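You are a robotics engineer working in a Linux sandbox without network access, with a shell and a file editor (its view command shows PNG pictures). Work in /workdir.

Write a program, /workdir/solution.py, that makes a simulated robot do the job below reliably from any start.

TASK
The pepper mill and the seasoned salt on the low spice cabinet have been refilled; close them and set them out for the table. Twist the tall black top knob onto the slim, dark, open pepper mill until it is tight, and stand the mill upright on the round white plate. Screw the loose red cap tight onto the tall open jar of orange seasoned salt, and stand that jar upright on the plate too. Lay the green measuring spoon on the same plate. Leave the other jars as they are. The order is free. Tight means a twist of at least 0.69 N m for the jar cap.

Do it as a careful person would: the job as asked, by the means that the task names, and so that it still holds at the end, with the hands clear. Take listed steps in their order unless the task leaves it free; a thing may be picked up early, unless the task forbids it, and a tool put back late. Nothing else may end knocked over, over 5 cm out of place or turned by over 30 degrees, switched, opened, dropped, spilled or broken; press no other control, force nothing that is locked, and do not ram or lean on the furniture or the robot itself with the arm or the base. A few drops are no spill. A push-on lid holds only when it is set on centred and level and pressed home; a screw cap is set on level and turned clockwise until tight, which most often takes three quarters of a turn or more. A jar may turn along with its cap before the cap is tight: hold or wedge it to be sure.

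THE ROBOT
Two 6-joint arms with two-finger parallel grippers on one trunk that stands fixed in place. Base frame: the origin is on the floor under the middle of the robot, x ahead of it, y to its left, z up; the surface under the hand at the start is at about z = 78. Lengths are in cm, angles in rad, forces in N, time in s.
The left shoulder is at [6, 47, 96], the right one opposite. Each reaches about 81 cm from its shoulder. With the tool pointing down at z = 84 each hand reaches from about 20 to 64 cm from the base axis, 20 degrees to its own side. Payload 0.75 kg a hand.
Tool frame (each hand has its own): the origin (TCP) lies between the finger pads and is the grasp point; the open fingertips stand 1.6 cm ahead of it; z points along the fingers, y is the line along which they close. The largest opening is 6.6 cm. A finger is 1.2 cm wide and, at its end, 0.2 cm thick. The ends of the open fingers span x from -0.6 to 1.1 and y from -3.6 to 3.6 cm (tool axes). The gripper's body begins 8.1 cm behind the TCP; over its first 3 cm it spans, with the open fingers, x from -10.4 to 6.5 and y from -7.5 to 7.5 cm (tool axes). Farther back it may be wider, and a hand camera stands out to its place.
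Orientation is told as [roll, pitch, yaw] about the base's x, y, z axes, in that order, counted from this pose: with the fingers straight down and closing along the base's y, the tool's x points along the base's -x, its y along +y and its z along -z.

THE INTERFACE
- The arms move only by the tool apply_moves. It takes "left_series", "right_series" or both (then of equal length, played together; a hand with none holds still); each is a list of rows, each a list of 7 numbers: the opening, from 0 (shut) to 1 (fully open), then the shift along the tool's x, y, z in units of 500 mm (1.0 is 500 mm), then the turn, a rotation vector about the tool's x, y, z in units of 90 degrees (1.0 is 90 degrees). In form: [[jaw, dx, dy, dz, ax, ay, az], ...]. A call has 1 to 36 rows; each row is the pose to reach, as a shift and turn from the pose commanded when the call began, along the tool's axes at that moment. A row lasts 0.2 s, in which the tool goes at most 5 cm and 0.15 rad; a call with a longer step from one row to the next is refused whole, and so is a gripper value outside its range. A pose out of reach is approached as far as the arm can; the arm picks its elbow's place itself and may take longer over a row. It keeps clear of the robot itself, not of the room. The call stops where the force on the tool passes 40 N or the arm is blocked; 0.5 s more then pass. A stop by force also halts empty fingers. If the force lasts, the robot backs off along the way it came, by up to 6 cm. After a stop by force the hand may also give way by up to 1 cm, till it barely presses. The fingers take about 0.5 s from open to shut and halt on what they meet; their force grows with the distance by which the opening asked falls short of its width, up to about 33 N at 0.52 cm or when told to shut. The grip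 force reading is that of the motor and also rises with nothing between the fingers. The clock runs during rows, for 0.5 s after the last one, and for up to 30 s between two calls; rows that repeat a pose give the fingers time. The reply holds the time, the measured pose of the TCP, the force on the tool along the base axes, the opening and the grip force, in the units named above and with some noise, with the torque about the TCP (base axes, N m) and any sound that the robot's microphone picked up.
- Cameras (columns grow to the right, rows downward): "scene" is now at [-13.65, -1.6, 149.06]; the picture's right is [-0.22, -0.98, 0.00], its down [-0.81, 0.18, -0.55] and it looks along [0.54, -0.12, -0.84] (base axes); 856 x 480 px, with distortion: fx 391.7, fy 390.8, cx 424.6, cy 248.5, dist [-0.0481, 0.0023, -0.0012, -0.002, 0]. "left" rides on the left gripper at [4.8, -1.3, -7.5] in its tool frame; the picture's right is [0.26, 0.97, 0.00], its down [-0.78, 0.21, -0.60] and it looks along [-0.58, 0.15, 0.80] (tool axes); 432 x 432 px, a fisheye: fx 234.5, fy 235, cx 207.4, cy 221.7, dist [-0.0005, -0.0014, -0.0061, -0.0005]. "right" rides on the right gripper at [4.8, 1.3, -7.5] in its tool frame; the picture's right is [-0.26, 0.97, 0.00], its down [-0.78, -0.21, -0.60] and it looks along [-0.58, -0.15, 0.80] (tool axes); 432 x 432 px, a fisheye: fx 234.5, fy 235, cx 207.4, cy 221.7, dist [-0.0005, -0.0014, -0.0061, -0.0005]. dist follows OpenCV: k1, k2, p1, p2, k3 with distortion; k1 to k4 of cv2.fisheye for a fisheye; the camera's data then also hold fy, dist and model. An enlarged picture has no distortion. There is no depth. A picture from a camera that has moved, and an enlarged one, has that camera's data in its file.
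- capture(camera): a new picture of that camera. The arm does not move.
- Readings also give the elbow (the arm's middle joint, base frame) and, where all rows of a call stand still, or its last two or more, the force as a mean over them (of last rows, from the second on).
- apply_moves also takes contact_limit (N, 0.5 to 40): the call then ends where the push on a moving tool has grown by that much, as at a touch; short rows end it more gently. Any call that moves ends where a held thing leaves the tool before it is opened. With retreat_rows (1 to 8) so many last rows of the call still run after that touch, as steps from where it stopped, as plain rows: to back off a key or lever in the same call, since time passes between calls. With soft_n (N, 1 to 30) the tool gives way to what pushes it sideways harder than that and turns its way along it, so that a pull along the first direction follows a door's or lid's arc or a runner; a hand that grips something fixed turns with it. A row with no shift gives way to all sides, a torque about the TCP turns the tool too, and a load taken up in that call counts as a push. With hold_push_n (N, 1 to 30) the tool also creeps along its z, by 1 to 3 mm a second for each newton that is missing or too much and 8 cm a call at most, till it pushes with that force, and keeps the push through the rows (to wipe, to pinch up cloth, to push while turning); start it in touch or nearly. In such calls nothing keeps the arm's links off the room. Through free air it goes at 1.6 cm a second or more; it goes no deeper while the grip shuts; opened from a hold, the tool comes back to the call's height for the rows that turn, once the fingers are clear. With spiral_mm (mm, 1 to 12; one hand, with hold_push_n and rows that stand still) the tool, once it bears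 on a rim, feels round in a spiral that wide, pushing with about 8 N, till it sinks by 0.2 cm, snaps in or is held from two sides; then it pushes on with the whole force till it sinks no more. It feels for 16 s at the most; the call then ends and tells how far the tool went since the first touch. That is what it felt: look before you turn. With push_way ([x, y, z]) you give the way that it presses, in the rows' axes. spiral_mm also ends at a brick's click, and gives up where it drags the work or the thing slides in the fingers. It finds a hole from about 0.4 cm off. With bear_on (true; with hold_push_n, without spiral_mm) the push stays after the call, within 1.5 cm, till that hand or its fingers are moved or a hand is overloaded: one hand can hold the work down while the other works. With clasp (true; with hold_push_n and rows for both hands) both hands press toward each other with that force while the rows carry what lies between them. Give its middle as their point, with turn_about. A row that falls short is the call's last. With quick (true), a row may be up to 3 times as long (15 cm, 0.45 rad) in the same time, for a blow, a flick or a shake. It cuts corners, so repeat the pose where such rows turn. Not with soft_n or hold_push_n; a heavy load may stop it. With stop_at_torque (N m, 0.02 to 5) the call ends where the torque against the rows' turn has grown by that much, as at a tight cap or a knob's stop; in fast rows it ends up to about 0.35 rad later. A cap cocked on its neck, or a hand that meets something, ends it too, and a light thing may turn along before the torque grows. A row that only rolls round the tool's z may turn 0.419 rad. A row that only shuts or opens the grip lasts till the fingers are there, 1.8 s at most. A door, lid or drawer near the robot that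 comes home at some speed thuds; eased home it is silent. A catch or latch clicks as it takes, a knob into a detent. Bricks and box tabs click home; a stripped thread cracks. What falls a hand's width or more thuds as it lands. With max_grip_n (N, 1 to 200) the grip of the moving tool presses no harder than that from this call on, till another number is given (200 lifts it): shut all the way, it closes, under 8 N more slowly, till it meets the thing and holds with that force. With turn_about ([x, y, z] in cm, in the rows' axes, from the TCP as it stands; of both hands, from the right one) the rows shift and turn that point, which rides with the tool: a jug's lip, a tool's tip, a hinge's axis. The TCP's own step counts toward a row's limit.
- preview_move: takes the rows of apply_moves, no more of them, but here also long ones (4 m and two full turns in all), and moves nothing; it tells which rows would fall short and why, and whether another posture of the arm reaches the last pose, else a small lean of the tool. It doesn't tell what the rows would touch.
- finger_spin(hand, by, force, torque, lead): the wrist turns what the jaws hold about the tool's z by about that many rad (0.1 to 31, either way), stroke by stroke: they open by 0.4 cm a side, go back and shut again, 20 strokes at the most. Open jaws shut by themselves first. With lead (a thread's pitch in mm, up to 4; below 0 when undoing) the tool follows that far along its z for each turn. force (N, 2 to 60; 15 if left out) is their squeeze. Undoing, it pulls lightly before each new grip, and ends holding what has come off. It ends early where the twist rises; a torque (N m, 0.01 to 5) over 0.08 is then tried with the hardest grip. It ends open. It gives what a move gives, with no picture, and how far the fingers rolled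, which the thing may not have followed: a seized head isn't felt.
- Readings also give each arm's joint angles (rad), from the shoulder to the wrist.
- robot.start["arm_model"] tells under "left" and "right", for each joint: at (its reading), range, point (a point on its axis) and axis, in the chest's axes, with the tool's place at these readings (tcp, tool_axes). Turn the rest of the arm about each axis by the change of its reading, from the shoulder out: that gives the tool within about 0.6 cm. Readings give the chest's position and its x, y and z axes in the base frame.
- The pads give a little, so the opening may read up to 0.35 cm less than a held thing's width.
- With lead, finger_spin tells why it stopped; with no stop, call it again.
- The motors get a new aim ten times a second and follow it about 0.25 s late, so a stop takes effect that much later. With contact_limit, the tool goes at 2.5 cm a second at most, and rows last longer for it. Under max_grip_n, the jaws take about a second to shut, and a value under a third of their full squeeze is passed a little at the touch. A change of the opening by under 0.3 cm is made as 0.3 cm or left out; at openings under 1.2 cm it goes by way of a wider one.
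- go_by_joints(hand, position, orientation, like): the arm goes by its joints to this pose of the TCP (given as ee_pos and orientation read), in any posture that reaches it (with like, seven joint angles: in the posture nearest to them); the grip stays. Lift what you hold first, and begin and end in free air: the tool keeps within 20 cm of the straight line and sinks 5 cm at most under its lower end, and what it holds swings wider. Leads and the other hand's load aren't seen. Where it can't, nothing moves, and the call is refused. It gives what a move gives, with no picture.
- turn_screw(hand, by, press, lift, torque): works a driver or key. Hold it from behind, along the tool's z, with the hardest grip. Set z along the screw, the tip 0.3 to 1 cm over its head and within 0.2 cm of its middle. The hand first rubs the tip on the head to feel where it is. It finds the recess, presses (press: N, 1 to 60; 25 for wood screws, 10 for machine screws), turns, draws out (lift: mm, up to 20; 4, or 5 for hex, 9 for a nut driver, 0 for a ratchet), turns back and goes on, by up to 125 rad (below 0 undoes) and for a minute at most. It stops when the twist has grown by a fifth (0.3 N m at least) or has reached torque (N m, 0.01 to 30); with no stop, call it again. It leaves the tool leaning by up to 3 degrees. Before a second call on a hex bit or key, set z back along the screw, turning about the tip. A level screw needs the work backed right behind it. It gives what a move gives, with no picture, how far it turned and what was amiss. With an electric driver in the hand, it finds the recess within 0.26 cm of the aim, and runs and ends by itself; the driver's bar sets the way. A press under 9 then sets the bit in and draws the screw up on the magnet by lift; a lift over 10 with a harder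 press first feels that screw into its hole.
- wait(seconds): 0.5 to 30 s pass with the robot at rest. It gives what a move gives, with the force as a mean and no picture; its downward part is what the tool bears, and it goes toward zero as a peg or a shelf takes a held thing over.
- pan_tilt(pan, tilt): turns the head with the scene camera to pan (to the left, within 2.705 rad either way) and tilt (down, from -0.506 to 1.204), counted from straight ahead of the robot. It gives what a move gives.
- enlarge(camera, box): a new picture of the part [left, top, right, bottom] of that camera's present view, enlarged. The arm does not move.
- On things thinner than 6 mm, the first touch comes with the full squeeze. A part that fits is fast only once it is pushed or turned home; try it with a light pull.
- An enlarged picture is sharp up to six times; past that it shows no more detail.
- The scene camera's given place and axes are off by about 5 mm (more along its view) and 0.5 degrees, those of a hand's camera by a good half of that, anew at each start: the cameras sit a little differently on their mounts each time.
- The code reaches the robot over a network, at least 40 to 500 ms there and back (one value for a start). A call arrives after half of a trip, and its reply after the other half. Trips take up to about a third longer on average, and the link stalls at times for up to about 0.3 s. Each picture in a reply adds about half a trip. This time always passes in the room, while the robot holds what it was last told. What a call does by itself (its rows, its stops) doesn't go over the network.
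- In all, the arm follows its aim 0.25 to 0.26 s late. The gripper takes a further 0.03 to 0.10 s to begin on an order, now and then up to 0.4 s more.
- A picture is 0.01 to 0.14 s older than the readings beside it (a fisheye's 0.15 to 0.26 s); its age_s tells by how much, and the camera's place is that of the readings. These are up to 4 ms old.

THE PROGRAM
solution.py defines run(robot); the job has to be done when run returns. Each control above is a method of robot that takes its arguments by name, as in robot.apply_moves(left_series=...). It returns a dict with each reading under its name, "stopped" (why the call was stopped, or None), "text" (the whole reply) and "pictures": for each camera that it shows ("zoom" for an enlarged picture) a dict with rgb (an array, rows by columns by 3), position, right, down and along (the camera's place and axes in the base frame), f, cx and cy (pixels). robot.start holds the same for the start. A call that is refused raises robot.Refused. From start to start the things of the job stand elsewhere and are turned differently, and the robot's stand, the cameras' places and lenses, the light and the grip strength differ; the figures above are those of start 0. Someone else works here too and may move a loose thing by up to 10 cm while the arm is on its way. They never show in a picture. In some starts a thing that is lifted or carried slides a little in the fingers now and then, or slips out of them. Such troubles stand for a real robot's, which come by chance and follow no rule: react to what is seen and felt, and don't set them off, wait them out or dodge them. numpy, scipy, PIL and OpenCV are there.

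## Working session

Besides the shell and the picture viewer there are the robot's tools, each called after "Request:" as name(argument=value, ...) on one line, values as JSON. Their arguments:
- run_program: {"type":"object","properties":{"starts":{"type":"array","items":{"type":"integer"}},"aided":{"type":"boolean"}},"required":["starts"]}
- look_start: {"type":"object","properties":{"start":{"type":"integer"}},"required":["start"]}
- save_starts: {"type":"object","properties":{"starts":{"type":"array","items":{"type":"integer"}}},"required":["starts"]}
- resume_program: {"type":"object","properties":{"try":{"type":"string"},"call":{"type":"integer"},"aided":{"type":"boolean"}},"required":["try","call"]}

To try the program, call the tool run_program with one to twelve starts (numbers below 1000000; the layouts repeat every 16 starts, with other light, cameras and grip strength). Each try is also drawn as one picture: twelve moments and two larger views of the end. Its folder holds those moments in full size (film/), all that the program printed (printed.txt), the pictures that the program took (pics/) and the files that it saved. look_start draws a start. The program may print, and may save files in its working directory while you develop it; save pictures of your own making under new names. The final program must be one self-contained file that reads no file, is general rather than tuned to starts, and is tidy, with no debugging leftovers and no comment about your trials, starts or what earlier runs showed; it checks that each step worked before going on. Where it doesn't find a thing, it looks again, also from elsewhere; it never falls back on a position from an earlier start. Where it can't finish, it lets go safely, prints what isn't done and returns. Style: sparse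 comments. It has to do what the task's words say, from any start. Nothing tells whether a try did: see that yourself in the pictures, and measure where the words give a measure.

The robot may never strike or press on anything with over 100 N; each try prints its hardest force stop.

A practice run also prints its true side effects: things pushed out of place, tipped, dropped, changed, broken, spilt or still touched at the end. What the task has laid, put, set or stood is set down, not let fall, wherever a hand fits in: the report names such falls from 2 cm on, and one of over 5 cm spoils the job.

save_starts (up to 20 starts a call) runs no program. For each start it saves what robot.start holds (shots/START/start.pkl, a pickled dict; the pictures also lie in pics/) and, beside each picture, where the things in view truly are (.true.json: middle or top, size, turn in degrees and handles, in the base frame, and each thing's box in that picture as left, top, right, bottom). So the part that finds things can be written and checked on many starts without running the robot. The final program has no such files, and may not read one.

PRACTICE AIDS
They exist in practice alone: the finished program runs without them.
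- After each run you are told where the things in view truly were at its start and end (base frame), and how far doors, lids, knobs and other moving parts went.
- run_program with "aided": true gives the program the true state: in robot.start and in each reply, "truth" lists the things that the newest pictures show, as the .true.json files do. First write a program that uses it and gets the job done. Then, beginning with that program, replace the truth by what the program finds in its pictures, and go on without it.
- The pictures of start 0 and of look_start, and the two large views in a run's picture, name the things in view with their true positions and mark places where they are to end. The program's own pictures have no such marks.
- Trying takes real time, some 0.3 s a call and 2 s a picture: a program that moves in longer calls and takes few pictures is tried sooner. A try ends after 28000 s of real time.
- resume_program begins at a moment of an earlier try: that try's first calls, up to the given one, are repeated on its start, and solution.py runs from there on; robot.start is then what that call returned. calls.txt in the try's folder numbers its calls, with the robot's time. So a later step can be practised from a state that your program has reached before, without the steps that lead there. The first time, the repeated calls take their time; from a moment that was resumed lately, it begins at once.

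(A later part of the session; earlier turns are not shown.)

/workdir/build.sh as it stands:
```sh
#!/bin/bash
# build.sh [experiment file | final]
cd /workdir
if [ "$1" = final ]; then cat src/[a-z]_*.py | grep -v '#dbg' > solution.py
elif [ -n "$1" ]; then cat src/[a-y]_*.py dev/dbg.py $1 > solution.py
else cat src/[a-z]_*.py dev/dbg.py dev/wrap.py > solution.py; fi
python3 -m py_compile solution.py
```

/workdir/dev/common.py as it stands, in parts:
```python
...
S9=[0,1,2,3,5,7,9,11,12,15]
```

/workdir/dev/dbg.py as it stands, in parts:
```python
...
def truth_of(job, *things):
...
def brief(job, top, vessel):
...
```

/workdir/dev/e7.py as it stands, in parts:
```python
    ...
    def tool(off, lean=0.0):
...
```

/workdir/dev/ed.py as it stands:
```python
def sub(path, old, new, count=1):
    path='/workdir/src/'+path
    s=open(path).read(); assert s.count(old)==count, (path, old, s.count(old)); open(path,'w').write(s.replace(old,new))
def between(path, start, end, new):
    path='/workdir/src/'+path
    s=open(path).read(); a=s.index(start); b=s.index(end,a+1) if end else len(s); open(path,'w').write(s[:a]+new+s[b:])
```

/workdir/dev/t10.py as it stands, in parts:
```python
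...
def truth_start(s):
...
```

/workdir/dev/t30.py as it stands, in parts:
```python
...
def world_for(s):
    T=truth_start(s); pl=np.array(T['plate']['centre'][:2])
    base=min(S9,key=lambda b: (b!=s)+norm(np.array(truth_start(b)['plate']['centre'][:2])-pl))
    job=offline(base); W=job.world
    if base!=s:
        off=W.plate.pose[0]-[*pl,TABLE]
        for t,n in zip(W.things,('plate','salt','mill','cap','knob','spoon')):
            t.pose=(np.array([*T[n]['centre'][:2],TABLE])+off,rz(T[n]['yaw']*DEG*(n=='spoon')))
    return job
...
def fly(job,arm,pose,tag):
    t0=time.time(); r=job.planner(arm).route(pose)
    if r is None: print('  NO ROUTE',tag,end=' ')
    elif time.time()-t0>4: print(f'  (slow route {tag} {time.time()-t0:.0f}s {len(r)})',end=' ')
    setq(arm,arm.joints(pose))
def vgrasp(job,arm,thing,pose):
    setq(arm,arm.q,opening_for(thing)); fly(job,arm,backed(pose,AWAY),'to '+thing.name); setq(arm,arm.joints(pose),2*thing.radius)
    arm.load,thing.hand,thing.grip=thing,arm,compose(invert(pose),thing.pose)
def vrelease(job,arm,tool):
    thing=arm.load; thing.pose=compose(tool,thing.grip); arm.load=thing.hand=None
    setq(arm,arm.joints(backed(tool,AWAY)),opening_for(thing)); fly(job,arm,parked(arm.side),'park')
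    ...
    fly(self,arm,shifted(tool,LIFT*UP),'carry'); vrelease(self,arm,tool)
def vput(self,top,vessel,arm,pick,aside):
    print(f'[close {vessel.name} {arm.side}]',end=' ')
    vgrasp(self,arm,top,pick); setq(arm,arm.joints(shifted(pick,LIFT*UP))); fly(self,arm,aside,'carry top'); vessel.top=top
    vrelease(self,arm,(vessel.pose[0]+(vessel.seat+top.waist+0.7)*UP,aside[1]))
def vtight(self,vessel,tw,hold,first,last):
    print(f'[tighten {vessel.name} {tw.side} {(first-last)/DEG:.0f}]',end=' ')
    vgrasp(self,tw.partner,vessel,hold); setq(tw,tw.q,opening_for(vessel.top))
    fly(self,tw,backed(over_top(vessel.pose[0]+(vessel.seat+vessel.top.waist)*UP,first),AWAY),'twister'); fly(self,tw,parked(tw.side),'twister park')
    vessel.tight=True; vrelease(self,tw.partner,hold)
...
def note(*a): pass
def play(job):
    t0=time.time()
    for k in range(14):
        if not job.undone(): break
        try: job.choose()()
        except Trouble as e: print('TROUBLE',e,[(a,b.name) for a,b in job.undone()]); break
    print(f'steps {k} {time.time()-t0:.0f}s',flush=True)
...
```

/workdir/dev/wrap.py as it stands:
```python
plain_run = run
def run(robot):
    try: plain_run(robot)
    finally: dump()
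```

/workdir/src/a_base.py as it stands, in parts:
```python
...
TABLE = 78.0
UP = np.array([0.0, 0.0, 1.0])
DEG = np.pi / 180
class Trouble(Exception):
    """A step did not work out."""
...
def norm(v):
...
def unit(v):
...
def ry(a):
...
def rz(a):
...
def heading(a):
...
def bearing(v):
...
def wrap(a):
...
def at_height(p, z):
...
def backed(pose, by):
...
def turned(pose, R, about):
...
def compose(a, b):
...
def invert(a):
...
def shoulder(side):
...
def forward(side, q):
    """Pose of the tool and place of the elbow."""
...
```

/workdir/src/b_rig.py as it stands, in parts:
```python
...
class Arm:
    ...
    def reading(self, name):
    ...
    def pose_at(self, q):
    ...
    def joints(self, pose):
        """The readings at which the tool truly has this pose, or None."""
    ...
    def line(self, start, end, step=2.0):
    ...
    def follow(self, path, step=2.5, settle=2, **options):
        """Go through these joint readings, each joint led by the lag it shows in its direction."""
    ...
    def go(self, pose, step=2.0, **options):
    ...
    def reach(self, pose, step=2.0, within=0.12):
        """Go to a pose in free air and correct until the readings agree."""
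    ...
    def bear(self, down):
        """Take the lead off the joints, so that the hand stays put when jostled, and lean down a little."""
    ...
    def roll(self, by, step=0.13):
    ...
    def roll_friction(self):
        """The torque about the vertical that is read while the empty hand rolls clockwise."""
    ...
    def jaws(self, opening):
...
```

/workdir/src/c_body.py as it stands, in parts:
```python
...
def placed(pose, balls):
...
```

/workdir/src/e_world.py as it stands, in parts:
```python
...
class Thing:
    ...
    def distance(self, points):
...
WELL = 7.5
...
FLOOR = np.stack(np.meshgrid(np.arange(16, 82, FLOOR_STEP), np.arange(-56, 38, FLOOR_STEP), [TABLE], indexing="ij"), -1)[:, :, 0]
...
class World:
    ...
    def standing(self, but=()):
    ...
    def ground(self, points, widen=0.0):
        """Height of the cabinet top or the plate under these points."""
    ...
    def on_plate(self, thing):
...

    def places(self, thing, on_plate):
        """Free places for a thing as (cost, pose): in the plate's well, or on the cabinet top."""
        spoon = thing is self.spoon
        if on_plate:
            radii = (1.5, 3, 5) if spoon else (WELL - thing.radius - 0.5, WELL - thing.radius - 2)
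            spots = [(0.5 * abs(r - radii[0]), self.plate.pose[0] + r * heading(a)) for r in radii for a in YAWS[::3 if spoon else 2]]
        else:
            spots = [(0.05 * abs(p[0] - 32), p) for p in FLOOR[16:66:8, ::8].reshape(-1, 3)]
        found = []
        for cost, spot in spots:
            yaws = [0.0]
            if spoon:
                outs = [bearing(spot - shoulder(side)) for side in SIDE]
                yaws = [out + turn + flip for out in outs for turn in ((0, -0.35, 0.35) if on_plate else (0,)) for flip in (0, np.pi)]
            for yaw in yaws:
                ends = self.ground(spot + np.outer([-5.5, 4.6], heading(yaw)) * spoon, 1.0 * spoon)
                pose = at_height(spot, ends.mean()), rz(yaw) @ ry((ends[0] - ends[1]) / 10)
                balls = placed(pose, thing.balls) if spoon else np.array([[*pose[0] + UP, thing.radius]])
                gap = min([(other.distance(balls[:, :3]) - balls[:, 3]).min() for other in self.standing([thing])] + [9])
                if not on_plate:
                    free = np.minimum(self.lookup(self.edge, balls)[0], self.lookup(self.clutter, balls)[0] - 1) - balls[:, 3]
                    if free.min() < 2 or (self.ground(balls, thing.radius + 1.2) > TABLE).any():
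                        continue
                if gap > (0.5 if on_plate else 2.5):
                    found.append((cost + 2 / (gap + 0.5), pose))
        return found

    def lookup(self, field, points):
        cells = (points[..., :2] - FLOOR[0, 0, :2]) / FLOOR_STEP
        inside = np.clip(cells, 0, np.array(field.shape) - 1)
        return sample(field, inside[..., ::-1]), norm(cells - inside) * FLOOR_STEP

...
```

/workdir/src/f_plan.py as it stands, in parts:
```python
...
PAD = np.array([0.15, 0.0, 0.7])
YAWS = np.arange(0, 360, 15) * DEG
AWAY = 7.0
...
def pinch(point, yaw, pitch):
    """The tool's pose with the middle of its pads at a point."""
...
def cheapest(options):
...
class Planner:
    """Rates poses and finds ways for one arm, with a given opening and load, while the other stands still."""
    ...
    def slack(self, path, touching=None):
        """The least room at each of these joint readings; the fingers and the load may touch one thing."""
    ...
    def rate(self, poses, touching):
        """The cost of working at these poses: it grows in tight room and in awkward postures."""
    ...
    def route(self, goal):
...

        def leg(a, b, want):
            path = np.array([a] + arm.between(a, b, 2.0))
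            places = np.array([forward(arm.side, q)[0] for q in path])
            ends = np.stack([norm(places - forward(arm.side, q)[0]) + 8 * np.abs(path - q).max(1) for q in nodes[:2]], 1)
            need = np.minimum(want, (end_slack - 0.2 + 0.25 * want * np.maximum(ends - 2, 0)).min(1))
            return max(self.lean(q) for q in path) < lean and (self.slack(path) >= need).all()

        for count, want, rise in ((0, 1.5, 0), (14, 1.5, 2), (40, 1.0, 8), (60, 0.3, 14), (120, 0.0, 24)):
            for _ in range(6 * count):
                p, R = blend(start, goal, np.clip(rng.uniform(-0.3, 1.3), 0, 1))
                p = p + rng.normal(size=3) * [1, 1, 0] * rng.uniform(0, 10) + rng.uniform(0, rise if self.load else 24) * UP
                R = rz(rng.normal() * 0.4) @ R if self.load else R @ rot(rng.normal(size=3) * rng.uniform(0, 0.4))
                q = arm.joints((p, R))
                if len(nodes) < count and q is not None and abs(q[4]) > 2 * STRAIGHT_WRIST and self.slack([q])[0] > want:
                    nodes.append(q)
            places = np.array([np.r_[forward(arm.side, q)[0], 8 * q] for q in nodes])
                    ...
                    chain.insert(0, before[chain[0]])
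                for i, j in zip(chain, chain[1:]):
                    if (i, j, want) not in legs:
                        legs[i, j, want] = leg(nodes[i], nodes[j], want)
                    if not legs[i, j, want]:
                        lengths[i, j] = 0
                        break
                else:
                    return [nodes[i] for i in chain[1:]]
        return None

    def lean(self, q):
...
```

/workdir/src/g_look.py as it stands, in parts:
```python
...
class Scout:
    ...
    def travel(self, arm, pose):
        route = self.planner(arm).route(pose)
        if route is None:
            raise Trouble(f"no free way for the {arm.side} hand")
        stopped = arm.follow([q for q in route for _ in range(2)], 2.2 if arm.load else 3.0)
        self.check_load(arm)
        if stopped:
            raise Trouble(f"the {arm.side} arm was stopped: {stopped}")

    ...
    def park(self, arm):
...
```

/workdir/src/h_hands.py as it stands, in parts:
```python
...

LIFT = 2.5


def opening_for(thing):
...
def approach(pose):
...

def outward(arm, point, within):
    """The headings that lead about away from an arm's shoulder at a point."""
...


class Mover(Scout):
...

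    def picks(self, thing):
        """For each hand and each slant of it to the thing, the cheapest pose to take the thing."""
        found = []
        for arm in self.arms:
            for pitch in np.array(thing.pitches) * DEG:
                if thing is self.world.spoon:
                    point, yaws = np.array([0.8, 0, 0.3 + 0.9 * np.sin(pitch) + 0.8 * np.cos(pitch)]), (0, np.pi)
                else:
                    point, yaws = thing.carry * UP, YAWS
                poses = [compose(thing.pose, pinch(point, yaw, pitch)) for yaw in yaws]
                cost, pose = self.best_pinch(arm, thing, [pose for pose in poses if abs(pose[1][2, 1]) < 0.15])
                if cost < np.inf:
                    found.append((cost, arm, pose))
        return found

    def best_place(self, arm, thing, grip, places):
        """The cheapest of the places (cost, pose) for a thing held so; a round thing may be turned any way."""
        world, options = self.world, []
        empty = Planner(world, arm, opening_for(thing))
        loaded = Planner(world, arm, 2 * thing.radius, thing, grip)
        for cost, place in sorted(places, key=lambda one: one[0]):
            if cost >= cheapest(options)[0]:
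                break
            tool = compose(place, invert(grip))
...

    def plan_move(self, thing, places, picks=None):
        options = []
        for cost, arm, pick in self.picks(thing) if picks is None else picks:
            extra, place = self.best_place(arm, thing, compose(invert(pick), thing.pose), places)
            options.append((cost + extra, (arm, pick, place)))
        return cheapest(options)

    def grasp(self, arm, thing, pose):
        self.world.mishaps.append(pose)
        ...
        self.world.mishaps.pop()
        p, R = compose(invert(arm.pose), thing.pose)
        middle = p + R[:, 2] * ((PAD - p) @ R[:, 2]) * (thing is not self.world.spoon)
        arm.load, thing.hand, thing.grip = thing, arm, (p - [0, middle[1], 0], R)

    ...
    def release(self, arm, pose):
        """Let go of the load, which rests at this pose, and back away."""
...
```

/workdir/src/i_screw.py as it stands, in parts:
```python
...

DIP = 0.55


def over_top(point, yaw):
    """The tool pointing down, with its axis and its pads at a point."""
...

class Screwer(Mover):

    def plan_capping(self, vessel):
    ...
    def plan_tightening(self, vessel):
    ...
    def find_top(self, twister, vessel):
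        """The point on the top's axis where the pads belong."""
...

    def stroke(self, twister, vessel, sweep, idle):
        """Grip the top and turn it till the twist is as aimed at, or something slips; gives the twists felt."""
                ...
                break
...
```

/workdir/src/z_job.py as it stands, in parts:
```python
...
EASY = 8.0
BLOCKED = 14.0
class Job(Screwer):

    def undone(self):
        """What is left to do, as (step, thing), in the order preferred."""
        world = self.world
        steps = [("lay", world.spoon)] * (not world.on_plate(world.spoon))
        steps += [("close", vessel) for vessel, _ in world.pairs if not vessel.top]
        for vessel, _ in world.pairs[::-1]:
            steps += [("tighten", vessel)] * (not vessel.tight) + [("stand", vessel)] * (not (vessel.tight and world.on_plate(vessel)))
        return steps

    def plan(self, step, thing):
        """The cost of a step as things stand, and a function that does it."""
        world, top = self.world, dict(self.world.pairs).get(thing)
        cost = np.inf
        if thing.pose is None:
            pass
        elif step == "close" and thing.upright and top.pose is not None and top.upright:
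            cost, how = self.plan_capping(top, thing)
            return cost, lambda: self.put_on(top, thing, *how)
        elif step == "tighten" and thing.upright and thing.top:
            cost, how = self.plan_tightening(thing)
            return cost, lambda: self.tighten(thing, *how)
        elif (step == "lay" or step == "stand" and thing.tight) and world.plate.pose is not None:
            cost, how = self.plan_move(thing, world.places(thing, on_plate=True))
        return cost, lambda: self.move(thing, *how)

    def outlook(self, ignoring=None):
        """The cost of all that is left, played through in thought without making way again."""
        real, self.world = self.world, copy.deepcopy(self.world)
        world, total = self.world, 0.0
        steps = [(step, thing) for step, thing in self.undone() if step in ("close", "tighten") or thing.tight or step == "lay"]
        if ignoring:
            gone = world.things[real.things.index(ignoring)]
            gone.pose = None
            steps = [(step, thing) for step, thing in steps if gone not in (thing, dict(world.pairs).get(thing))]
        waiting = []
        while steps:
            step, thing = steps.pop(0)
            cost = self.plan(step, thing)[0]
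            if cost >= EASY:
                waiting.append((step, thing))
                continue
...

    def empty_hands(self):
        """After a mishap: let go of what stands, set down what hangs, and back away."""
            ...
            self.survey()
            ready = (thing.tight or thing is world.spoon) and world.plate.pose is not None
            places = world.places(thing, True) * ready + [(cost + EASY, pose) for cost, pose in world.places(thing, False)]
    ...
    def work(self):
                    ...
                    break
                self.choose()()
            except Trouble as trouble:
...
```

```bash
cd /workdir; python3 - <<'E'
exec(open('dev/ed.py').read())
between('i_screw.py','    def stroke(',None,'''    def stroke(self, twister, vessel, sweep, idle, twists):
        """Grip the top and turn it step by step, noting the twists felt; then let go. Gives the angle turned."""
        width = twister.jaws(0)
        note('stroke', width, twister.reading('grasp_force'), f'idle {idle:.2f}', truth_of(self, vessel.top, vessel))  #dbg
        if not -0.4 < width - 2 * vessel.top.radius < 0.3:
            raise Trouble(f"the {vessel.top.name} wasn't caught")
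        twister.bear(0.4)
        places, turn = [arm.pose[0] for arm in self.arms], 0.0
        while turn < sweep - 9 * DEG and not at_stop(vessel, twists):
            step = (10 if max(twists[-3:]) < STRAIN / 2 else 3) * DEG
            stopped = twister.roll(step, 0.09)
            turn += step
            twists.append(twister.reading("ft_torque")[2] - idle)
            drift = max(norm((arm.pose[0] - p)[:2]) for arm, p in zip(self.arms, places))
            if twists[-1] > 0.22: note(f'  {turn / DEG:.0f} {twists[-1]:.2f} drift {drift:.2f}', brief(self, vessel.top, vessel))  #dbg
            if stopped or drift > 0.6:
                break
        twister.bear(0)
        twister.jaws(opening_for(vessel.top))
        return turn

    def tighten(self, vessel, twister, hold, first, sweep):
        top, holder = vessel.top, twister.partner
        self.grasp(holder, vessel, hold)
        holder.bear(0.8)
        twister.jaws(opening_for(top))
        self.travel(twister, backed(over_top(vessel.pose[0] + (vessel.seat + top.waist) * UP, first), AWAY))
        start = over_top(self.find_top(twister, vessel), first)
        idle = twister.roll_friction()
        twister.reach(backed(start, 3), 1.5, 0.15)
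        twists, total = [0.0], 0.0
        for _ in range(12):
            twister.reach(start, 0.8)
            turn = self.stroke(twister, vessel, sweep, idle, twists)
            total += turn
            if at_stop(vessel, twists) or total > 4 * np.pi:
                break
            twister.roll(-turn)
        vessel.tight = at_stop(vessel, twists) and max(twists) >= vessel.twists[0]
        twister.go(backed(twister.pose, AWAY), 1.2)
        self.park(twister)
        self.release(holder, vessel.pose)
        note('  ->', vessel.tight, round(total / DEG), truth_of(self, top, vessel))  #dbg
        if not vessel.tight:
            raise Trouble(f"the {top.name} didn't come tight")
''')
sub('i_screw.py','DIP = 0.55\n','DIP = 0.55\nSTRAIN = 0.24\n')
sub('i_screw.py','class Screwer(Mover):','''def at_stop(vessel, twists):
    """The twist is as aimed at, or the top has been under strain for so many steps that something slips."""
    return twists[-1] >= vessel.twists[1] or sum(twist > STRAIN for twist in twists) >= 10


class Screwer(Mover):''')
between('e_world.py','    def places(','    def lookup(','''    def plate_spots(self, thing):
        """(cost, spot, yaw): the spoon lies in the middle, along an arm's way in; the jar stands left, the mill right."""
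        centre = self.plate.pose[0]
        ways = [bearing(centre - shoulder(side)) for side in ("right", "left")]
        if thing is self.spoon:
            return [(abs(turn) * 2 + abs(back - 1) / 4 + abs(side + 0.8) + 2 * k,
                     centre - back * heading(way + turn) + side * heading(way + turn + np.pi / 2), way + turn + flip)
                    for k, way in enumerate(ways) for turn in (0, -0.2, 0.2, -0.4, 0.4) for back in (1, 3)
                    for side in (-0.8, 3, -4.5) for flip in (0, np.pi)]
        way = ways[0]
        if self.on_plate(self.spoon):
            way = wrap(2 * bearing(self.spoon.pose[1][:, 0])) / 2
        best = way + (np.pi / 2 if thing is self.jar else -np.pi / 2)
        return [(3 * abs(turn) + inward, centre + (WELL - thing.radius - inward) * heading(best + turn), 0.0)
                for inward in (0.5, 2) for turn in wrap(YAWS[::2])]

    def table_spots(self, thing):
        spots = FLOOR[14:66:6, ::6].reshape(-1, 3)
        if thing is not self.spoon:
            return [(0.05 * abs(spot[0] - 32), spot, 0.0) for spot in spots]
        return [(0.05 * abs(spot[0] - 32), spot, bearing(spot - shoulder(side)) + turn + flip)
                for spot in spots for side in SIDE for turn in (0, -0.4) for flip in (0, np.pi)]

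    def places(self, thing, on_plate):
        """Free places for a thing as (cost, pose): in the plate's well, or on the cabinet top."""
        spoon, found = thing is self.spoon, []
        for cost, spot, yaw in self.plate_spots(thing) if on_plate else self.table_spots(thing):
            ends = self.ground(spot + np.outer([-5.5, 4.6], heading(yaw)) * spoon, 1.0 * spoon)
            pose = at_height(spot, ends.mean()), rz(yaw) @ ry((ends[0] - ends[1]) / 10)
            balls = placed(pose, thing.balls) if spoon else np.array([[*pose[0] + UP, thing.radius]])
            if not on_plate:
                free = np.minimum(self.lookup(self.edge, balls)[0], self.lookup(self.clutter, balls)[0] - 1) - balls[:, 3]
                if free.min() < 2 or (self.ground(balls, thing.radius + 1.2) > TABLE).any():
                    continue
            gap = min([(other.distance(balls[:, :3]) - balls[:, 3]).min() for other in self.standing([thing])] + [9])
            if gap > (0.5 if on_plate else 2.5):
                found.append((cost + 2 / (gap + 0.5), pose))
        return found

''')
s=open('dev/t30.py').read()
s=s.replace("def vput(self,top,vessel,arm,pick,aside):\n","def vput(self,vessel,arm,pick,aside,way):\n    top=vessel.top\n").replace("vessel.top=top","vessel.closed=True").replace("def vtight(self,vessel,tw,hold,first,last):","def vtight(self,vessel,tw,hold,first,sweep):").replace("(first-last)/DEG","sweep/DEG")
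open('dev/t30.py','w').write(s)
E
cat > dev/t33.py <<'E'
exec(open('dev/t30.py').read())
def desc(W,c,how):
    if c==np.inf: return 'inf'
    arm,pick,place=how
    return f"{c:.1f}{arm.side[0]}p{np.arcsin(-pick[1][2,2])/DEG:.0f}{np.round(place[0][:2]-W.plate.pose[0][:2])}"
for s in map(int,sys.argv[1:]):
    job=world_for(s); W=job.world; t0=time.time()
    out=[f'{s}:']
    out+=['picks',[f'{a.side[0]}{np.arcsin(-p[1][2,2])/DEG:.0f}:{c:.0f}' for c,a,p in job.picks(W.spoon)]]
    out+=['lay',desc(W,*job.plan_move(W.spoon,W.places(W.spoon,True)))]
    out+=['cap']+[f'{job.plan_capping(v)[0]:.1f}' for v in W.vessels]
    for v in W.vessels: v.closed=True
    out+=['tight']+[f'{job.plan_tightening(v)[0]:.1f}' for v in W.vessels]
    W.spoon.pose=cheapest(W.places(W.spoon,True))[1]
    out+=['stand']+[desc(W,*job.plan_move(v,W.places(v,True))) for v in W.vessels]
    for v,o in (W.vessels,W.vessels[::-1]):
        home=o.pose; o.pose=cheapest(W.places(o,True))[1]; out+=['2nd',desc(W,*job.plan_move(v,W.places(v,True)))]; o.pose=home
    print(*out,f'{time.time()-t0:.0f}s',flush=True)
E
(python3 dev/t33.py 0 1 2 3 4 5 6 7 & python3 dev/t33.py 8 9 10 11 12 13 14 15; wait) 2>&1 | sort -n
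```

```text
0: picks ['r75:4'] lay inf cap 1.3 inf tight inf 5.4 stand 2.7lp60[-3.  3.] 2.9rp45[ 4. -4.] 2nd 1.8rp15[-3.  3.] 2nd 4.1rp60[ 1. -5.] 1s
1: picks ['r90:0', 'r75:0', 'r62:1', 'r52:2'] lay 1.6rp62[-0. -1.] cap inf inf tight 6.1 inf stand 2.1lp15[-3.  3.] 3.4rp45[ 4. -4.] 2nd 1.8rp15[-3.  3.] 2nd 4.4rp60[ 1. -5.] 1s
2: picks ['r90:0', 'r75:3', 'r62:1', 'r52:1', 'r42:2'] lay 1.7rp52[-1. -3.] cap inf inf tight inf inf stand 2.6lp15[-3.  3.] 2.7lp45[ 4. -3.] 2nd 2.4rp15[-3.  3.] 2nd 8.0rp45[ 4. -3.] 1s
3: picks [] lay inf cap 0.1 0.1 tight 1.1 3.1 stand 2.7lp45[-3.  3.] 3.3rp45[ 3. -4.] 2nd 2.1rp15[-3.  3.] 2nd 4.5rp60[ 1. -5.] 1s
4: picks ['r90:4', 'r75:2'] lay 6.3rp75[ 0. -1.] cap 0.2 2.6 tight 1.6 5.6 stand 2.2rp15[-3.  3.] 3.2rp45[ 4. -4.] 2nd 1.9rp15[-3.  3.] 2nd 4.4rp60[ 1. -5.] 1s
5: picks ['r75:4', 'r62:1'] lay inf cap 0.2 1.8 tight inf 3.0 stand 2.7lp45[-3.  3.] 2.9rp45[ 4. -4.] 2nd 2.7lp45[-3.  3.] 2nd 6.0rp45[ 4. -4.] 1s
6: picks [] lay inf cap inf inf tight 6.3 inf stand 1.7lp15[-3.  3.] 2.8lp45[ 4. -3.] 2nd 1.7lp15[-3.  3.] 2nd 7.8rp45[ 4. -3.] 1s
7: picks [] lay inf cap 2.4 3.3 tight 4.1 inf stand 1.7lp15[-3.  3.] 3.5rp45[ 4. -4.] 2nd 1.7lp15[-3.  3.] 2nd 4.9rp45[ 1. -5.] 1s
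8: picks ['r75:1', 'r62:3'] lay 2.7rp62[-0. -1.] cap 1.1 0.8 tight 2.1 5.2 stand 2.2rp45[-3.  3.] 2.8rp45[ 4. -4.] 2nd 1.8rp15[-3.  3.] 2nd 4.4rp60[ 1. -5.] 1s
9: picks ['l62:2', 'l52:4', 'r62:2', 'r52:4'] lay 2.1rp62[-0. -1.] cap inf 3.5 tight 2.6 inf stand 2.1lp15[-3.  3.] 3.6rp45[ 4. -4.] 2nd 1.8rp15[-3.  3.] 2nd 4.5rp60[ 1. -5.] 1s
10: picks ['r90:0', 'r75:0', 'r62:2'] lay 3.8rp62[-0. -1.] cap 0.2 0.5 tight 1.9 3.5 stand 2.7lp60[-3.  3.] 2.7rp45[ 4. -4.] 2nd 2.6rp15[-3.  3.] 2nd 4.4rp60[ 1. -5.] 1s
11: picks ['r90:1', 'r75:0', 'r62:0'] lay 0.6rp62[-0. -1.] cap 1.2 3.5 tight 5.0 inf stand 2.4rp45[-3.  3.] 2.9rp45[ 4. -4.] 2nd 1.8rp15[-3.  3.] 2nd 4.7rp60[ 1. -5.] 1s
12: picks ['r90:0', 'r75:1'] lay 6.8rp75[ 0. -1.] cap 1.5 0.5 tight 1.1 5.0 stand 2.2rp15[-3.  3.] 3.3rp45[ 4. -4.] 2nd 1.8rp15[-3.  3.] 2nd 4.5rp60[ 1. -5.] 1s
13: picks ['r90:0', 'r75:4'] lay inf cap 0.2 5.0 tight 2.7 4.4 stand 2.8lp60[-3.  3.] 2.9rp45[ 4. -4.] 2nd 2.8lp60[-3.  3.] 2nd 4.1rp60[ 1. -5.] 1s
14: picks ['r90:0', 'r75:0', 'r62:1', 'r52:4'] lay 3.1rp62[-0. -1.] cap 3.5 4.0 tight 1.3 3.2 stand 2.9lp60[-3.  3.] 2.8rp45[ 4. -4.] 2nd 2.4rp15[-3.  3.] 2nd 4.2rp60[ 1. -5.] 1s
15: picks ['r90:0', 'r62:0', 'r52:0', 'r42:1'] lay 1.6rp42[-2. -3.] cap 2.7 inf tight 3.1 inf stand 2.8lp45[-3.  3.] 8.2lp15[ 4. -4.] 2nd 2.3rp15[-3.  3.] 2nd 6.2rp15[ 4. -4.] 1s
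```

```bash
cd /workdir; python3 - <<'E'
exec(open('dev/ed.py').read())
between('h_hands.py','    def picks(','    def best_place(','''    def picks(self, thing):
        """For each hand and each slant of it to the thing, the cheapest way to take it: (cost, arm, pose, grip)."""
        found = []
        for arm in self.arms:
            planner = Planner(self.world, arm, opening_for(thing))
            for pitch in np.array(thing.pitches) * DEG:
                if thing is self.world.spoon:
                    # Taken askew, the spoon swings into line as the fingers close.
                    point = np.array([0.8, 0, 0.3 + 0.9 * np.sin(pitch) + 0.8 * np.cos(pitch)])
                    groups = [[(4 * abs(skew), pinch(point, yaw + skew, pitch), pinch(point, yaw, pitch)) for skew in SKEWS]
                              for yaw in (0, np.pi)]
                else:
                    groups = [[(0, pose, pose) for pose in (pinch(thing.carry * UP, yaw, pitch) for yaw in YAWS)]]
                for group in groups:
                    options = [(cost, compose(thing.pose, pose), invert(held)) for cost, pose, held in group]
                    cost, best = cheapest((cost + planner.rate(approach(pose), thing), (arm, pose, grip))
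                                          for cost, pose, grip in options if abs(pose[1][2, 1]) < 0.15)
                    if cost < np.inf:
                        found.append((cost, *best))
        return found

''')
between('h_hands.py','    def plan_move(','    def grasp(','''    def plan_move(self, thing, places, picks=None):
        options = []
        for cost, arm, pick, grip in sorted(self.picks(thing) if picks is None else picks, key=lambda one: one[0]):
            extra, place = self.best_place(arm, thing, grip, places, cheapest(options)[0] - cost)
            options.append((cost + extra, (arm, pick, place)))
        return cheapest(options)

''')
sub('h_hands.py','def best_place(self, arm, thing, grip, places):','def best_place(self, arm, thing, grip, places, below=np.inf):')
sub('h_hands.py','if cost >= cheapest(options)[0]:','if cost >= min(cheapest(options)[0], below):')
sub('h_hands.py','LIFT = 2.5\n','LIFT = 2.5\nSKEWS = np.array([0, -20, 20, -40, 40]) * DEG\n')
between('z_job.py','    def undone(','    def empty_hands(','''    def undone(self):
        """What is left to do, as (step, thing), in the order preferred."""
        world = self.world
        steps = [("lay", world.spoon)] * (not world.on_plate(world.spoon))
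        steps += [("close", vessel) for vessel in world.vessels if not vessel.closed]
        for vessel in world.vessels[::-1]:
            steps += [("tighten", vessel)] * (not vessel.tight) + [("stand", vessel)] * (not (vessel.tight and world.on_plate(vessel)))
        return steps

    def plan(self, step, thing):
        """The cost of a step as things stand, and how to do it."""
        world = self.world
        if thing.pose is not None:
            if step == "close" and thing.upright and thing.top.pose is not None and thing.top.upright:
                return self.plan_capping(thing)
            if step == "tighten" and thing.upright and thing.closed:
                return self.plan_tightening(thing)
            if (step == "lay" or step == "stand" and thing.tight) and world.plate.pose is not None:
                return self.plan_move(thing, world.places(thing, on_plate=True))
        return np.inf, None

    def next_step(self, steps, below):
        """The first of the steps that costs less than that; the spoon goes onto the plate before the vessels."""
        for step, thing in steps:
            if step != "stand" or steps[0][0] != "lay" or below == np.inf:
                cost, how = self.plan(step, thing)
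                if cost < below:
                    return cost, (step, thing, how)
        return np.inf, None

    def outlook(self, without=None):
        """The cost of all that is left, played through in thought without making way again."""
        real, self.world = self.world, copy.deepcopy(self.world)
        steps, total = self.undone(), 0.0
        if without:
            gone = self.world.things[real.things.index(without)]
            gone.pose = None
            steps = [(step, thing) for step, thing in steps if thing is not gone]
            for vessel in self.world.vessels:
                vessel.closed |= gone in (vessel, vessel.top)
            steps = [(step, thing) for step, thing in steps if step != "close" or not thing.closed]
        while (found := self.next_step(steps, EASY))[1]:
            cost, (step, thing, how) = found
            total += cost
            steps.remove((step, thing))
            if step == "close":
                thing.closed = True
            elif step == "tighten":
                thing.tight = True
            else:
                thing.pose = how[2]
        self.world = real
        return total + BLOCKED * len(steps)

    def plan_making_way(self):
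        """The move of one thing to another place on the cabinet that helps most."""
        world, options = self.world, []
        left = [thing for _, thing in self.undone()]
        movable = [(self.outlook(thing), thing) for thing in world.standing() if thing in left or not world.on_plate(thing)]
        for least, thing in sorted(movable, key=lambda one: one[0]):
            home, picks, tried = thing.pose, self.picks(thing), 0
            for place in sorted(world.places(thing, on_plate=False), key=lambda one: one[0]) if picks else ():
                if cheapest(options)[0] < least + 14 or tried == 25:
                    break
                cost, how = self.plan_move(thing, [place], picks)
                if cost < EASY + 4:
                    thing.pose, tried = how[2], tried + 1
                    options.append((0.5 * cost + self.outlook() - 20 * (home[1][2, 2] < 0.9), ("move", thing, how)))
                    thing.pose = home
        return cheapest(options)

    def choose(self):
        easy = self.next_step(self.undone(), EASY)[1]
        if easy:
            return easy
        hard = self.next_step(self.undone(), np.inf)[1]
        cost, move = self.plan_making_way()
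        note('make way', move and (move[1].name, move[2][0].side, move[2][2][0]), f'{cost:.1f} from {self.outlook():.1f}')  #dbg
        if move and (not hard or cost < self.outlook() - 2):
            return move
        if not hard:
            raise Trouble("no way to go on")
        return hard

    def do(self, step, thing, how):
        note('STEP', self.rig.readings['t'], step, thing.name)  #dbg
        {"close": self.put_on, "tighten": self.tighten}.get(step, self.move)(thing, *how)

''')
sub('z_job.py','self.choose()()','self.do(*self.choose())')
sub('z_job.py','(thing.tight or thing is world.spoon)','(thing in world.vessels and thing.tight or thing is world.spoon)')
s=open('dev/t30.py').read()
s=s.replace("job.choose()()","job.do(*job.choose())")
s=s.replace("compose(invert(pose),thing.pose)\n","compose(invert(pose),thing.pose)\n    if thing is job.world.spoon: thing.grip=compose(invert(pose),swung(thing.pose,pose))\n")
s=s.replace("    t0=time.time()\n    for k","    t0=time.time(); job.rig.readings['t']=0\n    for k")
open('dev/t30.py','w').write(s)
sub('h_hands.py','def outward(','''def swung(pose, tool):
    """The pose of the spoon once the fingers have turned it square to the line along which they close."""
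    skew = wrap(2 * (bearing(tool[1][:, 1]) + np.pi / 2 - bearing(pose[1][:, 0]))) / 2
    return turned(pose, rz(skew), tool[0] + tool[1] @ PAD)


def outward(''')
sub('h_hands.py','''        p, R = compose(invert(arm.pose), thing.pose)
        middle = p + R[:, 2] * ((PAD - p) @ R[:, 2]) * (thing is not self.world.spoon)
''','''        spoon = thing is self.world.spoon
        p, R = compose(invert(arm.pose), swung(thing.pose, arm.pose) if spoon else thing.pose)
        middle = p + R[:, 2] * ((PAD - p) @ R[:, 2]) * (not spoon)
''')
E
(timeout 560 python3 dev/t30.py 0 1 2 3 4 5 6 7 > /tmp/a & timeout 560 python3 dev/t30.py 8 9 10 11 12 13 14 15 > /tmp/b; wait); cat /tmp/a /tmp/b
```

```text
0: [spoon right p62 -> [-0. -1.]P] [close salt jar left] [pepper mill right p60 -> [ 32. -20.]] [close pepper mill right] [tighten pepper mill right 270] [pepper mill right p45 -> [ 4. -4.]P] [tighten salt jar left 300] [salt jar right p15 -> [-3.  3.]P] steps 8 8s
1: [spoon right p62 -> [-0. -1.]P] [salt jar left p15 -> [32.  4.]] [close salt jar left] [tighten salt jar left 60] [salt jar right p60 -> [-3.  3.]P] [close pepper mill right] [tighten pepper mill right 300] [pepper mill right p60 -> [ 1. -5.]P] steps 8 13s
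2: [spoon right p52 -> [-1. -3.]P] [salt jar left p45 -> [ 32. -14.]] [close pepper mill left] [tighten pepper mill right 300] [pepper mill left p45 -> [ 4. -3.]P] [salt jar left p15 -> [32.  4.]] [close salt jar left] [tighten salt jar left 300] [salt jar left p15 -> [-3.  3.]P] steps 9 20s
3: [spoon right p62 -> [-0. -1.]P] [close salt jar left] [close pepper mill right] [tighten pepper mill right 300] [pepper mill right p45 -> [ 3. -4.]P]   NO ROUTE carry [tighten salt jar left 300] [salt jar right p15 -> [-3.  3.]P] steps 7 9s
4: [spoon right p75 -> [-0. -1.]P] [close salt jar left] [close pepper mill right] [tighten pepper mill right 300] [pepper mill right p45 -> [ 4. -4.]P] [tighten salt jar left 300] [salt jar right p15 -> [-3.  3.]P] steps 7 4s
5: [spoon right p52 -> [-0. -1.]P] [close salt jar left] [close pepper mill right] [tighten pepper mill right 300] [pepper mill right p45 -> [ 4. -4.]P] [salt jar left p15 -> [ 32. -23.]] [tighten salt jar right 300] [salt jar right p15 -> [-3.  3.]P]   NO ROUTE carry steps 8 9s
6: [salt jar left p15 -> [38. 19.]] [close salt jar left] [close pepper mill right] [tighten pepper mill right 270] [tighten salt jar left 300] [pepper mill left p45 -> [ 4. -3.]P] [salt jar left p60 -> [-3.  3.]P] TROUBLE no way to go on [('lay', 'spoon')]
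steps 7 28s
7: [close salt jar left] [close pepper mill right] [tighten salt jar left 60] [spoon right p90 -> [ 32. -29.]] [spoon right p42 -> [-1. -3.]P] [salt jar left p15 -> [-3.  3.]P] [tighten pepper mill right 300] [pepper mill right p45 -> [ 4. -4.]P] steps 8 8s
8: [spoon right p62 -> [-0. -1.]P]   NO ROUTE carry [close salt jar left] [close pepper mill right] [tighten pepper mill right 300] [pepper mill right p45 -> [ 4. -4.]P] [tighten salt jar left 300] [salt jar right p15 -> [-3.  3.]P] steps 7 10s
9: [spoon right p62 -> [-0. -1.]P]   NO ROUTE carry [close pepper mill right] [salt jar left p15 -> [32.  4.]] [close salt jar left] [tighten salt jar left 60] [salt jar right p60 -> [-3.  3.]P] [tighten pepper mill right 300] [pepper mill right p60 -> [ 1. -5.]P] steps 8 15s
10: [spoon right p62 -> [-0. -1.]P] [close salt jar left] [close pepper mill right] [tighten pepper mill right 300] [pepper mill right p45 -> [ 4. -4.]P] [tighten salt jar left 300] [salt jar right p15 -> [-3.  3.]P] steps 7 3s
11: [spoon right p62 -> [-0. -1.]P] [close salt jar left] [close pepper mill right] [tighten salt jar left 300] [salt jar right p45 -> [-3.  3.]P] [pepper mill right p45 -> [ 32. -23.]]   NO ROUTE carry [tighten pepper mill right 90] [pepper mill right p60 -> [ 1. -5.]P] steps 8 11s
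12: [spoon right p62 -> [-0. -1.]P] [close salt jar left] [close pepper mill right] [tighten pepper mill right 300] [pepper mill right p45 -> [ 4. -4.]P] [tighten salt jar left 300] [salt jar right p15 -> [-3.  3.]P] steps 7 4s
13: [spoon right p52 -> [-0. -1.]P] [close salt jar left] [close pepper mill right] [tighten pepper mill right 300] [pepper mill right p45 -> [ 4. -4.]P] [tighten salt jar left 300] [salt jar left p60 -> [-3.  3.]P] steps 7 3s
14: [spoon right p62 -> [-0. -1.]P] [close salt jar left] [close pepper mill right] [tighten pepper mill right 300] [pepper mill right p45 -> [ 4. -4.]P] [tighten salt jar left 300] [salt jar right p15 -> [-3.  3.]P] steps 7 5s
15: [spoon right p42 -> [-2. -3.]P] [close salt jar left] [tighten salt jar left 300] [salt jar left p45 -> [-3.  3.]P] [close pepper mill left] [tighten pepper mill left 300] [pepper mill right p45 -> [ 4. -4.]P] steps 7 6s
```

```bash
cd /workdir; python3 - <<'E'
s=open('dev/t30.py').read()
s=s.replace("""    base=min(S9,key=lambda b: (b!=s)+norm(np.array(truth_start(b)['plate']['centre'][:2])-pl))""","""    base=min(S9,key=lambda b: (b!=s)+norm(np.array(truth_start(b)['cap']['centre'][:2])-T['cap']['centre'][:2]))""")
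s=s.replace("off=W.plate.pose[0]-[*pl,TABLE]","off=W.plate.pose[0]-[*truth_start(base)['plate']['centre'][:2],TABLE]")
s=s.replace("    if r is None: print('  NO ROUTE',tag,end=' ')","""    if r is None:
        P=job.planner(arm); ends=[arm.q,arm.joints(pose)]; path=arm.between(*ends,2.0)
        print('\\n  NO ROUTE',tag,*ends,P.slack(ends),'lean',np.round(max(P.lean(q) for q in path)/DEG),'slack',P.slack(path).min(),arm.pose[0],pose[0])""")
open('dev/t30.py','w').write(s)
E
(timeout 560 python3 dev/t30.py 3 5 6 > /tmp/a & timeout 560 python3 dev/t30.py 8 9 11 > /tmp/b; wait); cat /tmp/a /tmp/b
```

```text
3: [spoon right p62 -> [-0. -1.]P] [close salt jar left] [close pepper mill right] [tighten pepper mill right 300] [pepper mill right p45 -> [ 3. -4.]P] 
  NO ROUTE carry [ 0.69  0.67  1.39  0.62  1.6  -2.33] [ 0.89  0.79  1.14 -0.85  1.03  1.54] [1.71 1.71] lean 56.0 slack -3.859508701488971 [ 30.68 -11.53  87.7 ] [53.49 -9.09 88.27]
[tighten salt jar left 300] [salt jar right p15 -> [-3.  3.]P] steps 7 9s
5: [spoon right p52 -> [-0. -1.]P] [close salt jar left] [close pepper mill right] [tighten pepper mill right 300] [pepper mill right p45 -> [ 4. -4.]P] [salt jar left p15 -> [ 32. -23.]] [tighten salt jar right 300] [salt jar right p15 -> [-3.  3.]P] 
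  NO ROUTE carry [ 1.2   0.61  1.7  -0.9   1.84  2.5 ] [ 0.83  0.73  1.45  0.12 -0.35 -0.1 ] [1.66 1.66] lean 57.0 slack -8.648653290874405 [ 31.68 -22.45  91.63] [52.84  2.69 92.2 ]
steps 8 9s
6: [salt jar left p30 -> [35. 22.]] [close salt jar left] [close pepper mill right] [tighten pepper mill right 300] [tighten salt jar left 300] [spoon right p75 -> [32.  7.]] [spoon left p75 -> [-1. -0.]P] [pepper mill left p60 -> [-3. -4.]P] [salt jar left p60 -> [3. 3.]P] steps 9 23s
8: [spoon right p62 -> [-0. -1.]P] 
  NO ROUTE carry [ 0.71  0.48  1.79  0.21  1.32 -2.79] [ 0.8   0.83  1.11  0.01  0.71 -0.02] [1.1 1.1] lean 22.0 slack -5.447675862819884 [ 28.83 -22.03  82.66] [50.28 -1.49 83.23]
[close salt jar left] [close pepper mill right] [tighten pepper mill right 300] [pepper mill right p45 -> [ 4. -4.]P] [tighten salt jar left 300] [salt jar right p15 -> [-3.  3.]P] steps 7 10s
9: [spoon right p62 -> [-0. -1.]P] 
  NO ROUTE carry [ 1.2   0.58  1.61 -0.33  1.34  2.55] [ 0.74  0.75  1.27  0.01  0.64 -0.02] [0.79 1.1 ] lean 20.0 slack -4.536281176340606 [ 25.88 -13.06  82.66] [51.14 -5.7  83.24]
[close pepper mill right] [salt jar left p15 -> [32.  4.]] [close salt jar left] [tighten salt jar left 60] [salt jar right p60 -> [-3.  3.]P] [tighten pepper mill right 300] [pepper mill right p60 -> [ 1. -5.]P] steps 8 16s
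11: [spoon right p62 -> [-0. -1.]P] [close salt jar left] [close pepper mill right] [tighten salt jar left 300] [salt jar right p45 -> [-3.  3.]P] [pepper mill right p45 -> [ 32. -23.]] 
  NO ROUTE carry [ 0.9   0.69  1.35  0.71  1.51 -2.18] [ 1.16  0.16  2.27 -1.07  0.92  2.2 ] [1.71 1.17] lean 64.0 slack -0.4269517168212862 [23.88 -3.92 87.7 ] [ 31.62 -22.9   87.7 ]
[tighten pepper mill right 90] [pepper mill right p60 -> [ 1. -5.]P] steps 8 11s
```

```bash
cd /workdir; python3 - <<'E'
exec(open('dev/ed.py').read())
between('f_plan.py','        def leg(','        for count, want','''        def clear(path, want):
            if np.abs(np.diff(path, axis=0)).max() > 0.5 or max(self.lean(q) for q in path) > lean:
                return False
            places = np.array([forward(arm.side, q)[0] for q in path])
            ends = np.stack([norm(places - forward(arm.side, q)[0]) + 8 * np.abs(path - q).max(1) for q in nodes[:2]], 1)
            return (self.slack(path) >= np.minimum(want, (end_slack - 0.2 + 0.25 * want * np.maximum(ends - 2, 0)).min(1))).all()

        def leg(a, b, want):
            if clear(np.array([a] + arm.between(a, b, 2.0)), want):
                return [b]
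            straight = self.load and arm.line(arm.pose_at(a), arm.pose_at(b))
            return straight if straight and clear(np.array([a] + straight + [b]), want) else None

''')
sub('f_plan.py','''                    return [nodes[i] for i in chain[1:]]''','''                    return [q for i, j in zip(chain, chain[1:]) for q in legs[i, j, want] + [nodes[j]]]''')
sub('g_look.py','arm.follow([q for q in route for _ in range(2)], ','arm.follow(route, ')
sub('h_hands.py','''                    cost, best = cheapest((cost + planner.rate(approach(pose), thing), (arm, pose, grip))
''','''                    cost, best = cheapest((cost + inward(arm, pose) + planner.rate(approach(pose), thing), (arm, pose, grip))
''')
sub('h_hands.py','def outward(','''def inward(arm, pose):
    """The cost of a hand that points back toward its shoulder: it has far to turn."""
    return 2 * (1 - unit((pose[0] - shoulder(arm.side))[:2]) @ unit((pose[1][:, 2] - pose[1][:, 0])[:2]))


def outward(''')
E
(timeout 560 python3 dev/t30.py 0 1 2 3 4 5 6 7 > /tmp/a & timeout 560 python3 dev/t30.py 8 9 10 11 12 13 14 15 > /tmp/b; wait); cat /tmp/a /tmp/b | sed 's/pepper //g; s/salt //g; s/right/R/g; s/left/L/g'
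```

```text
0: [spoon R p62 -> [-0. -1.]P] [close jar L] [mill R p60 -> [ 32. -20.]] [close mill R] [tighten mill R 270] [mill L p15 -> [ 4. -4.]P]   (slow route carry 5s 4) [tighten jar L 300] [jar R p15 -> [-3.  3.]P] steps 8 13s
1: [spoon R p75 -> [-0. -1.]P] [jar L p15 -> [32.  4.]] [close jar L] [tighten jar L 60] [jar R p60 -> [-3.  3.]P] [close mill R] [tighten mill R 300] [mill R p60 -> [ 1. -5.]P] steps 8 15s
2: [spoon R p52 -> [-1. -3.]P] [jar L p60 -> [ 29. -11.]] [close mill L] [tighten mill R 300] [mill L p15 -> [ 4. -3.]P] [jar L p15 -> [32.  4.]] [close jar L] [tighten jar L 300] [jar L p15 -> [-3.  3.]P] steps 9 21s
3: [spoon R p62 -> [-0. -1.]P] [close jar L] [close mill R] [tighten mill R 300] [mill R p30 -> [ 3. -4.]P] [tighten jar L 300] [jar R p15 -> [-3.  3.]P] steps 7 6s
4: [spoon R p75 -> [ 0. -1.]P] [close jar L] [close mill R] [tighten mill R 300] [mill R p45 -> [ 4. -3.]P] [tighten jar L 300] [jar R p15 -> [-3.  2.]P] steps 7 4s
5: [close jar L] [close mill R] [tighten mill R 300] [jar L p15 -> [35. 16.]] [tighten jar L 300] [spoon R p62 -> [ 32. -23.]] 
  NO ROUTE carry [ 0.82  0.59  1.6  -0.45  1.23  2.28] [ 0.67  0.52  1.72  0.15  1.37 -2.89] [1.1 1.1] lean 51.0 slack -2.267181362365787 [ 40.43 -22.33  82.66] [ 31.43 -23.2   82.66]
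[spoon R p52 -> [-0. -1.]P] [mill R p45 -> [ 4. -4.]P] [jar R p15 -> [-3.  3.]P] steps 9 21s
6: [jar L p30 -> [35. 22.]] [close jar L] [close mill R] [tighten mill R 300] [tighten jar L 300] [spoon R p75 -> [32.  7.]] [spoon L p75 -> [-1. -0.]P] [mill L p60 -> [-3. -4.]P] [jar L p60 -> [3. 3.]P] steps 9 23s
7: [close jar L] [close mill R] [tighten jar L 60] [spoon R p90 -> [ 32. -29.]] [spoon R p42 -> [-1. -3.]P]   (slow route carry 4s 4) [jar L p15 -> [-3.  3.]P] [tighten mill R 300] [mill R p15 -> [ 4. -4.]P] steps 8 11s
8: [spoon R p62 -> [-0. -1.]P]   (slow route carry 12s 9) [close jar L] [close mill R] [tighten mill R 300] [mill L p45 -> [ 4. -4.]P] [tighten jar L 300] [jar R p15 -> [-3.  3.]P] steps 7 16s
9: [spoon R p62 -> [-0. -1.]P]   (slow route carry 6s 6) [close mill R] [jar L p15 -> [32.  4.]] [close jar L] [tighten jar L 60] [jar R p60 -> [-3.  3.]P] [tighten mill R 300] [mill R p60 -> [ 1. -5.]P] steps 8 16s
10: [spoon R p62 -> [-0. -1.]P] [close jar L] [close mill R] [tighten mill R 300] [mill L p15 -> [ 4. -4.]P] [tighten jar L 300] [jar R p15 -> [-3.  3.]P] steps 7 3s
11: [spoon R p62 -> [-0. -1.]P] [close jar L] [close mill R] [tighten jar L 300] [jar R p45 -> [-3.  3.]P] [mill R p45 -> [ 32. -23.]] [tighten mill R 90] [mill R p60 -> [ 1. -5.]P] steps 8 6s
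12: [spoon R p62 -> [-0. -1.]P] [close jar L] [close mill R] [tighten mill R 300] [mill R p30 -> [ 4. -4.]P] [tighten jar L 300] [jar R p15 -> [-3.  3.]P] steps 7 9s
13: [spoon R p52 -> [-0. -1.]P] [close jar L] [close mill R] [tighten mill R 300] [mill R p45 -> [ 4. -4.]P] [tighten jar L 300] [jar L p60 -> [-3.  3.]P] steps 7 4s
14: [spoon R p62 -> [-0. -1.]P] [close jar L] [close mill R] [tighten mill R 300] [mill R p45 -> [ 4. -4.]P] [tighten jar L 300] [jar R p15 -> [-3.  3.]P] steps 7 4s
15: [spoon R p42 -> [-2. -3.]P] [close jar L] [tighten jar L 300] [jar R p15 -> [-3.  3.]P] [close mill L] [tighten mill L 300] [mill R p45 -> [ 4. -4.]P] steps 7 5s
```

```bash
cd /workdir; ./build.sh
```

```text
(no output)
```

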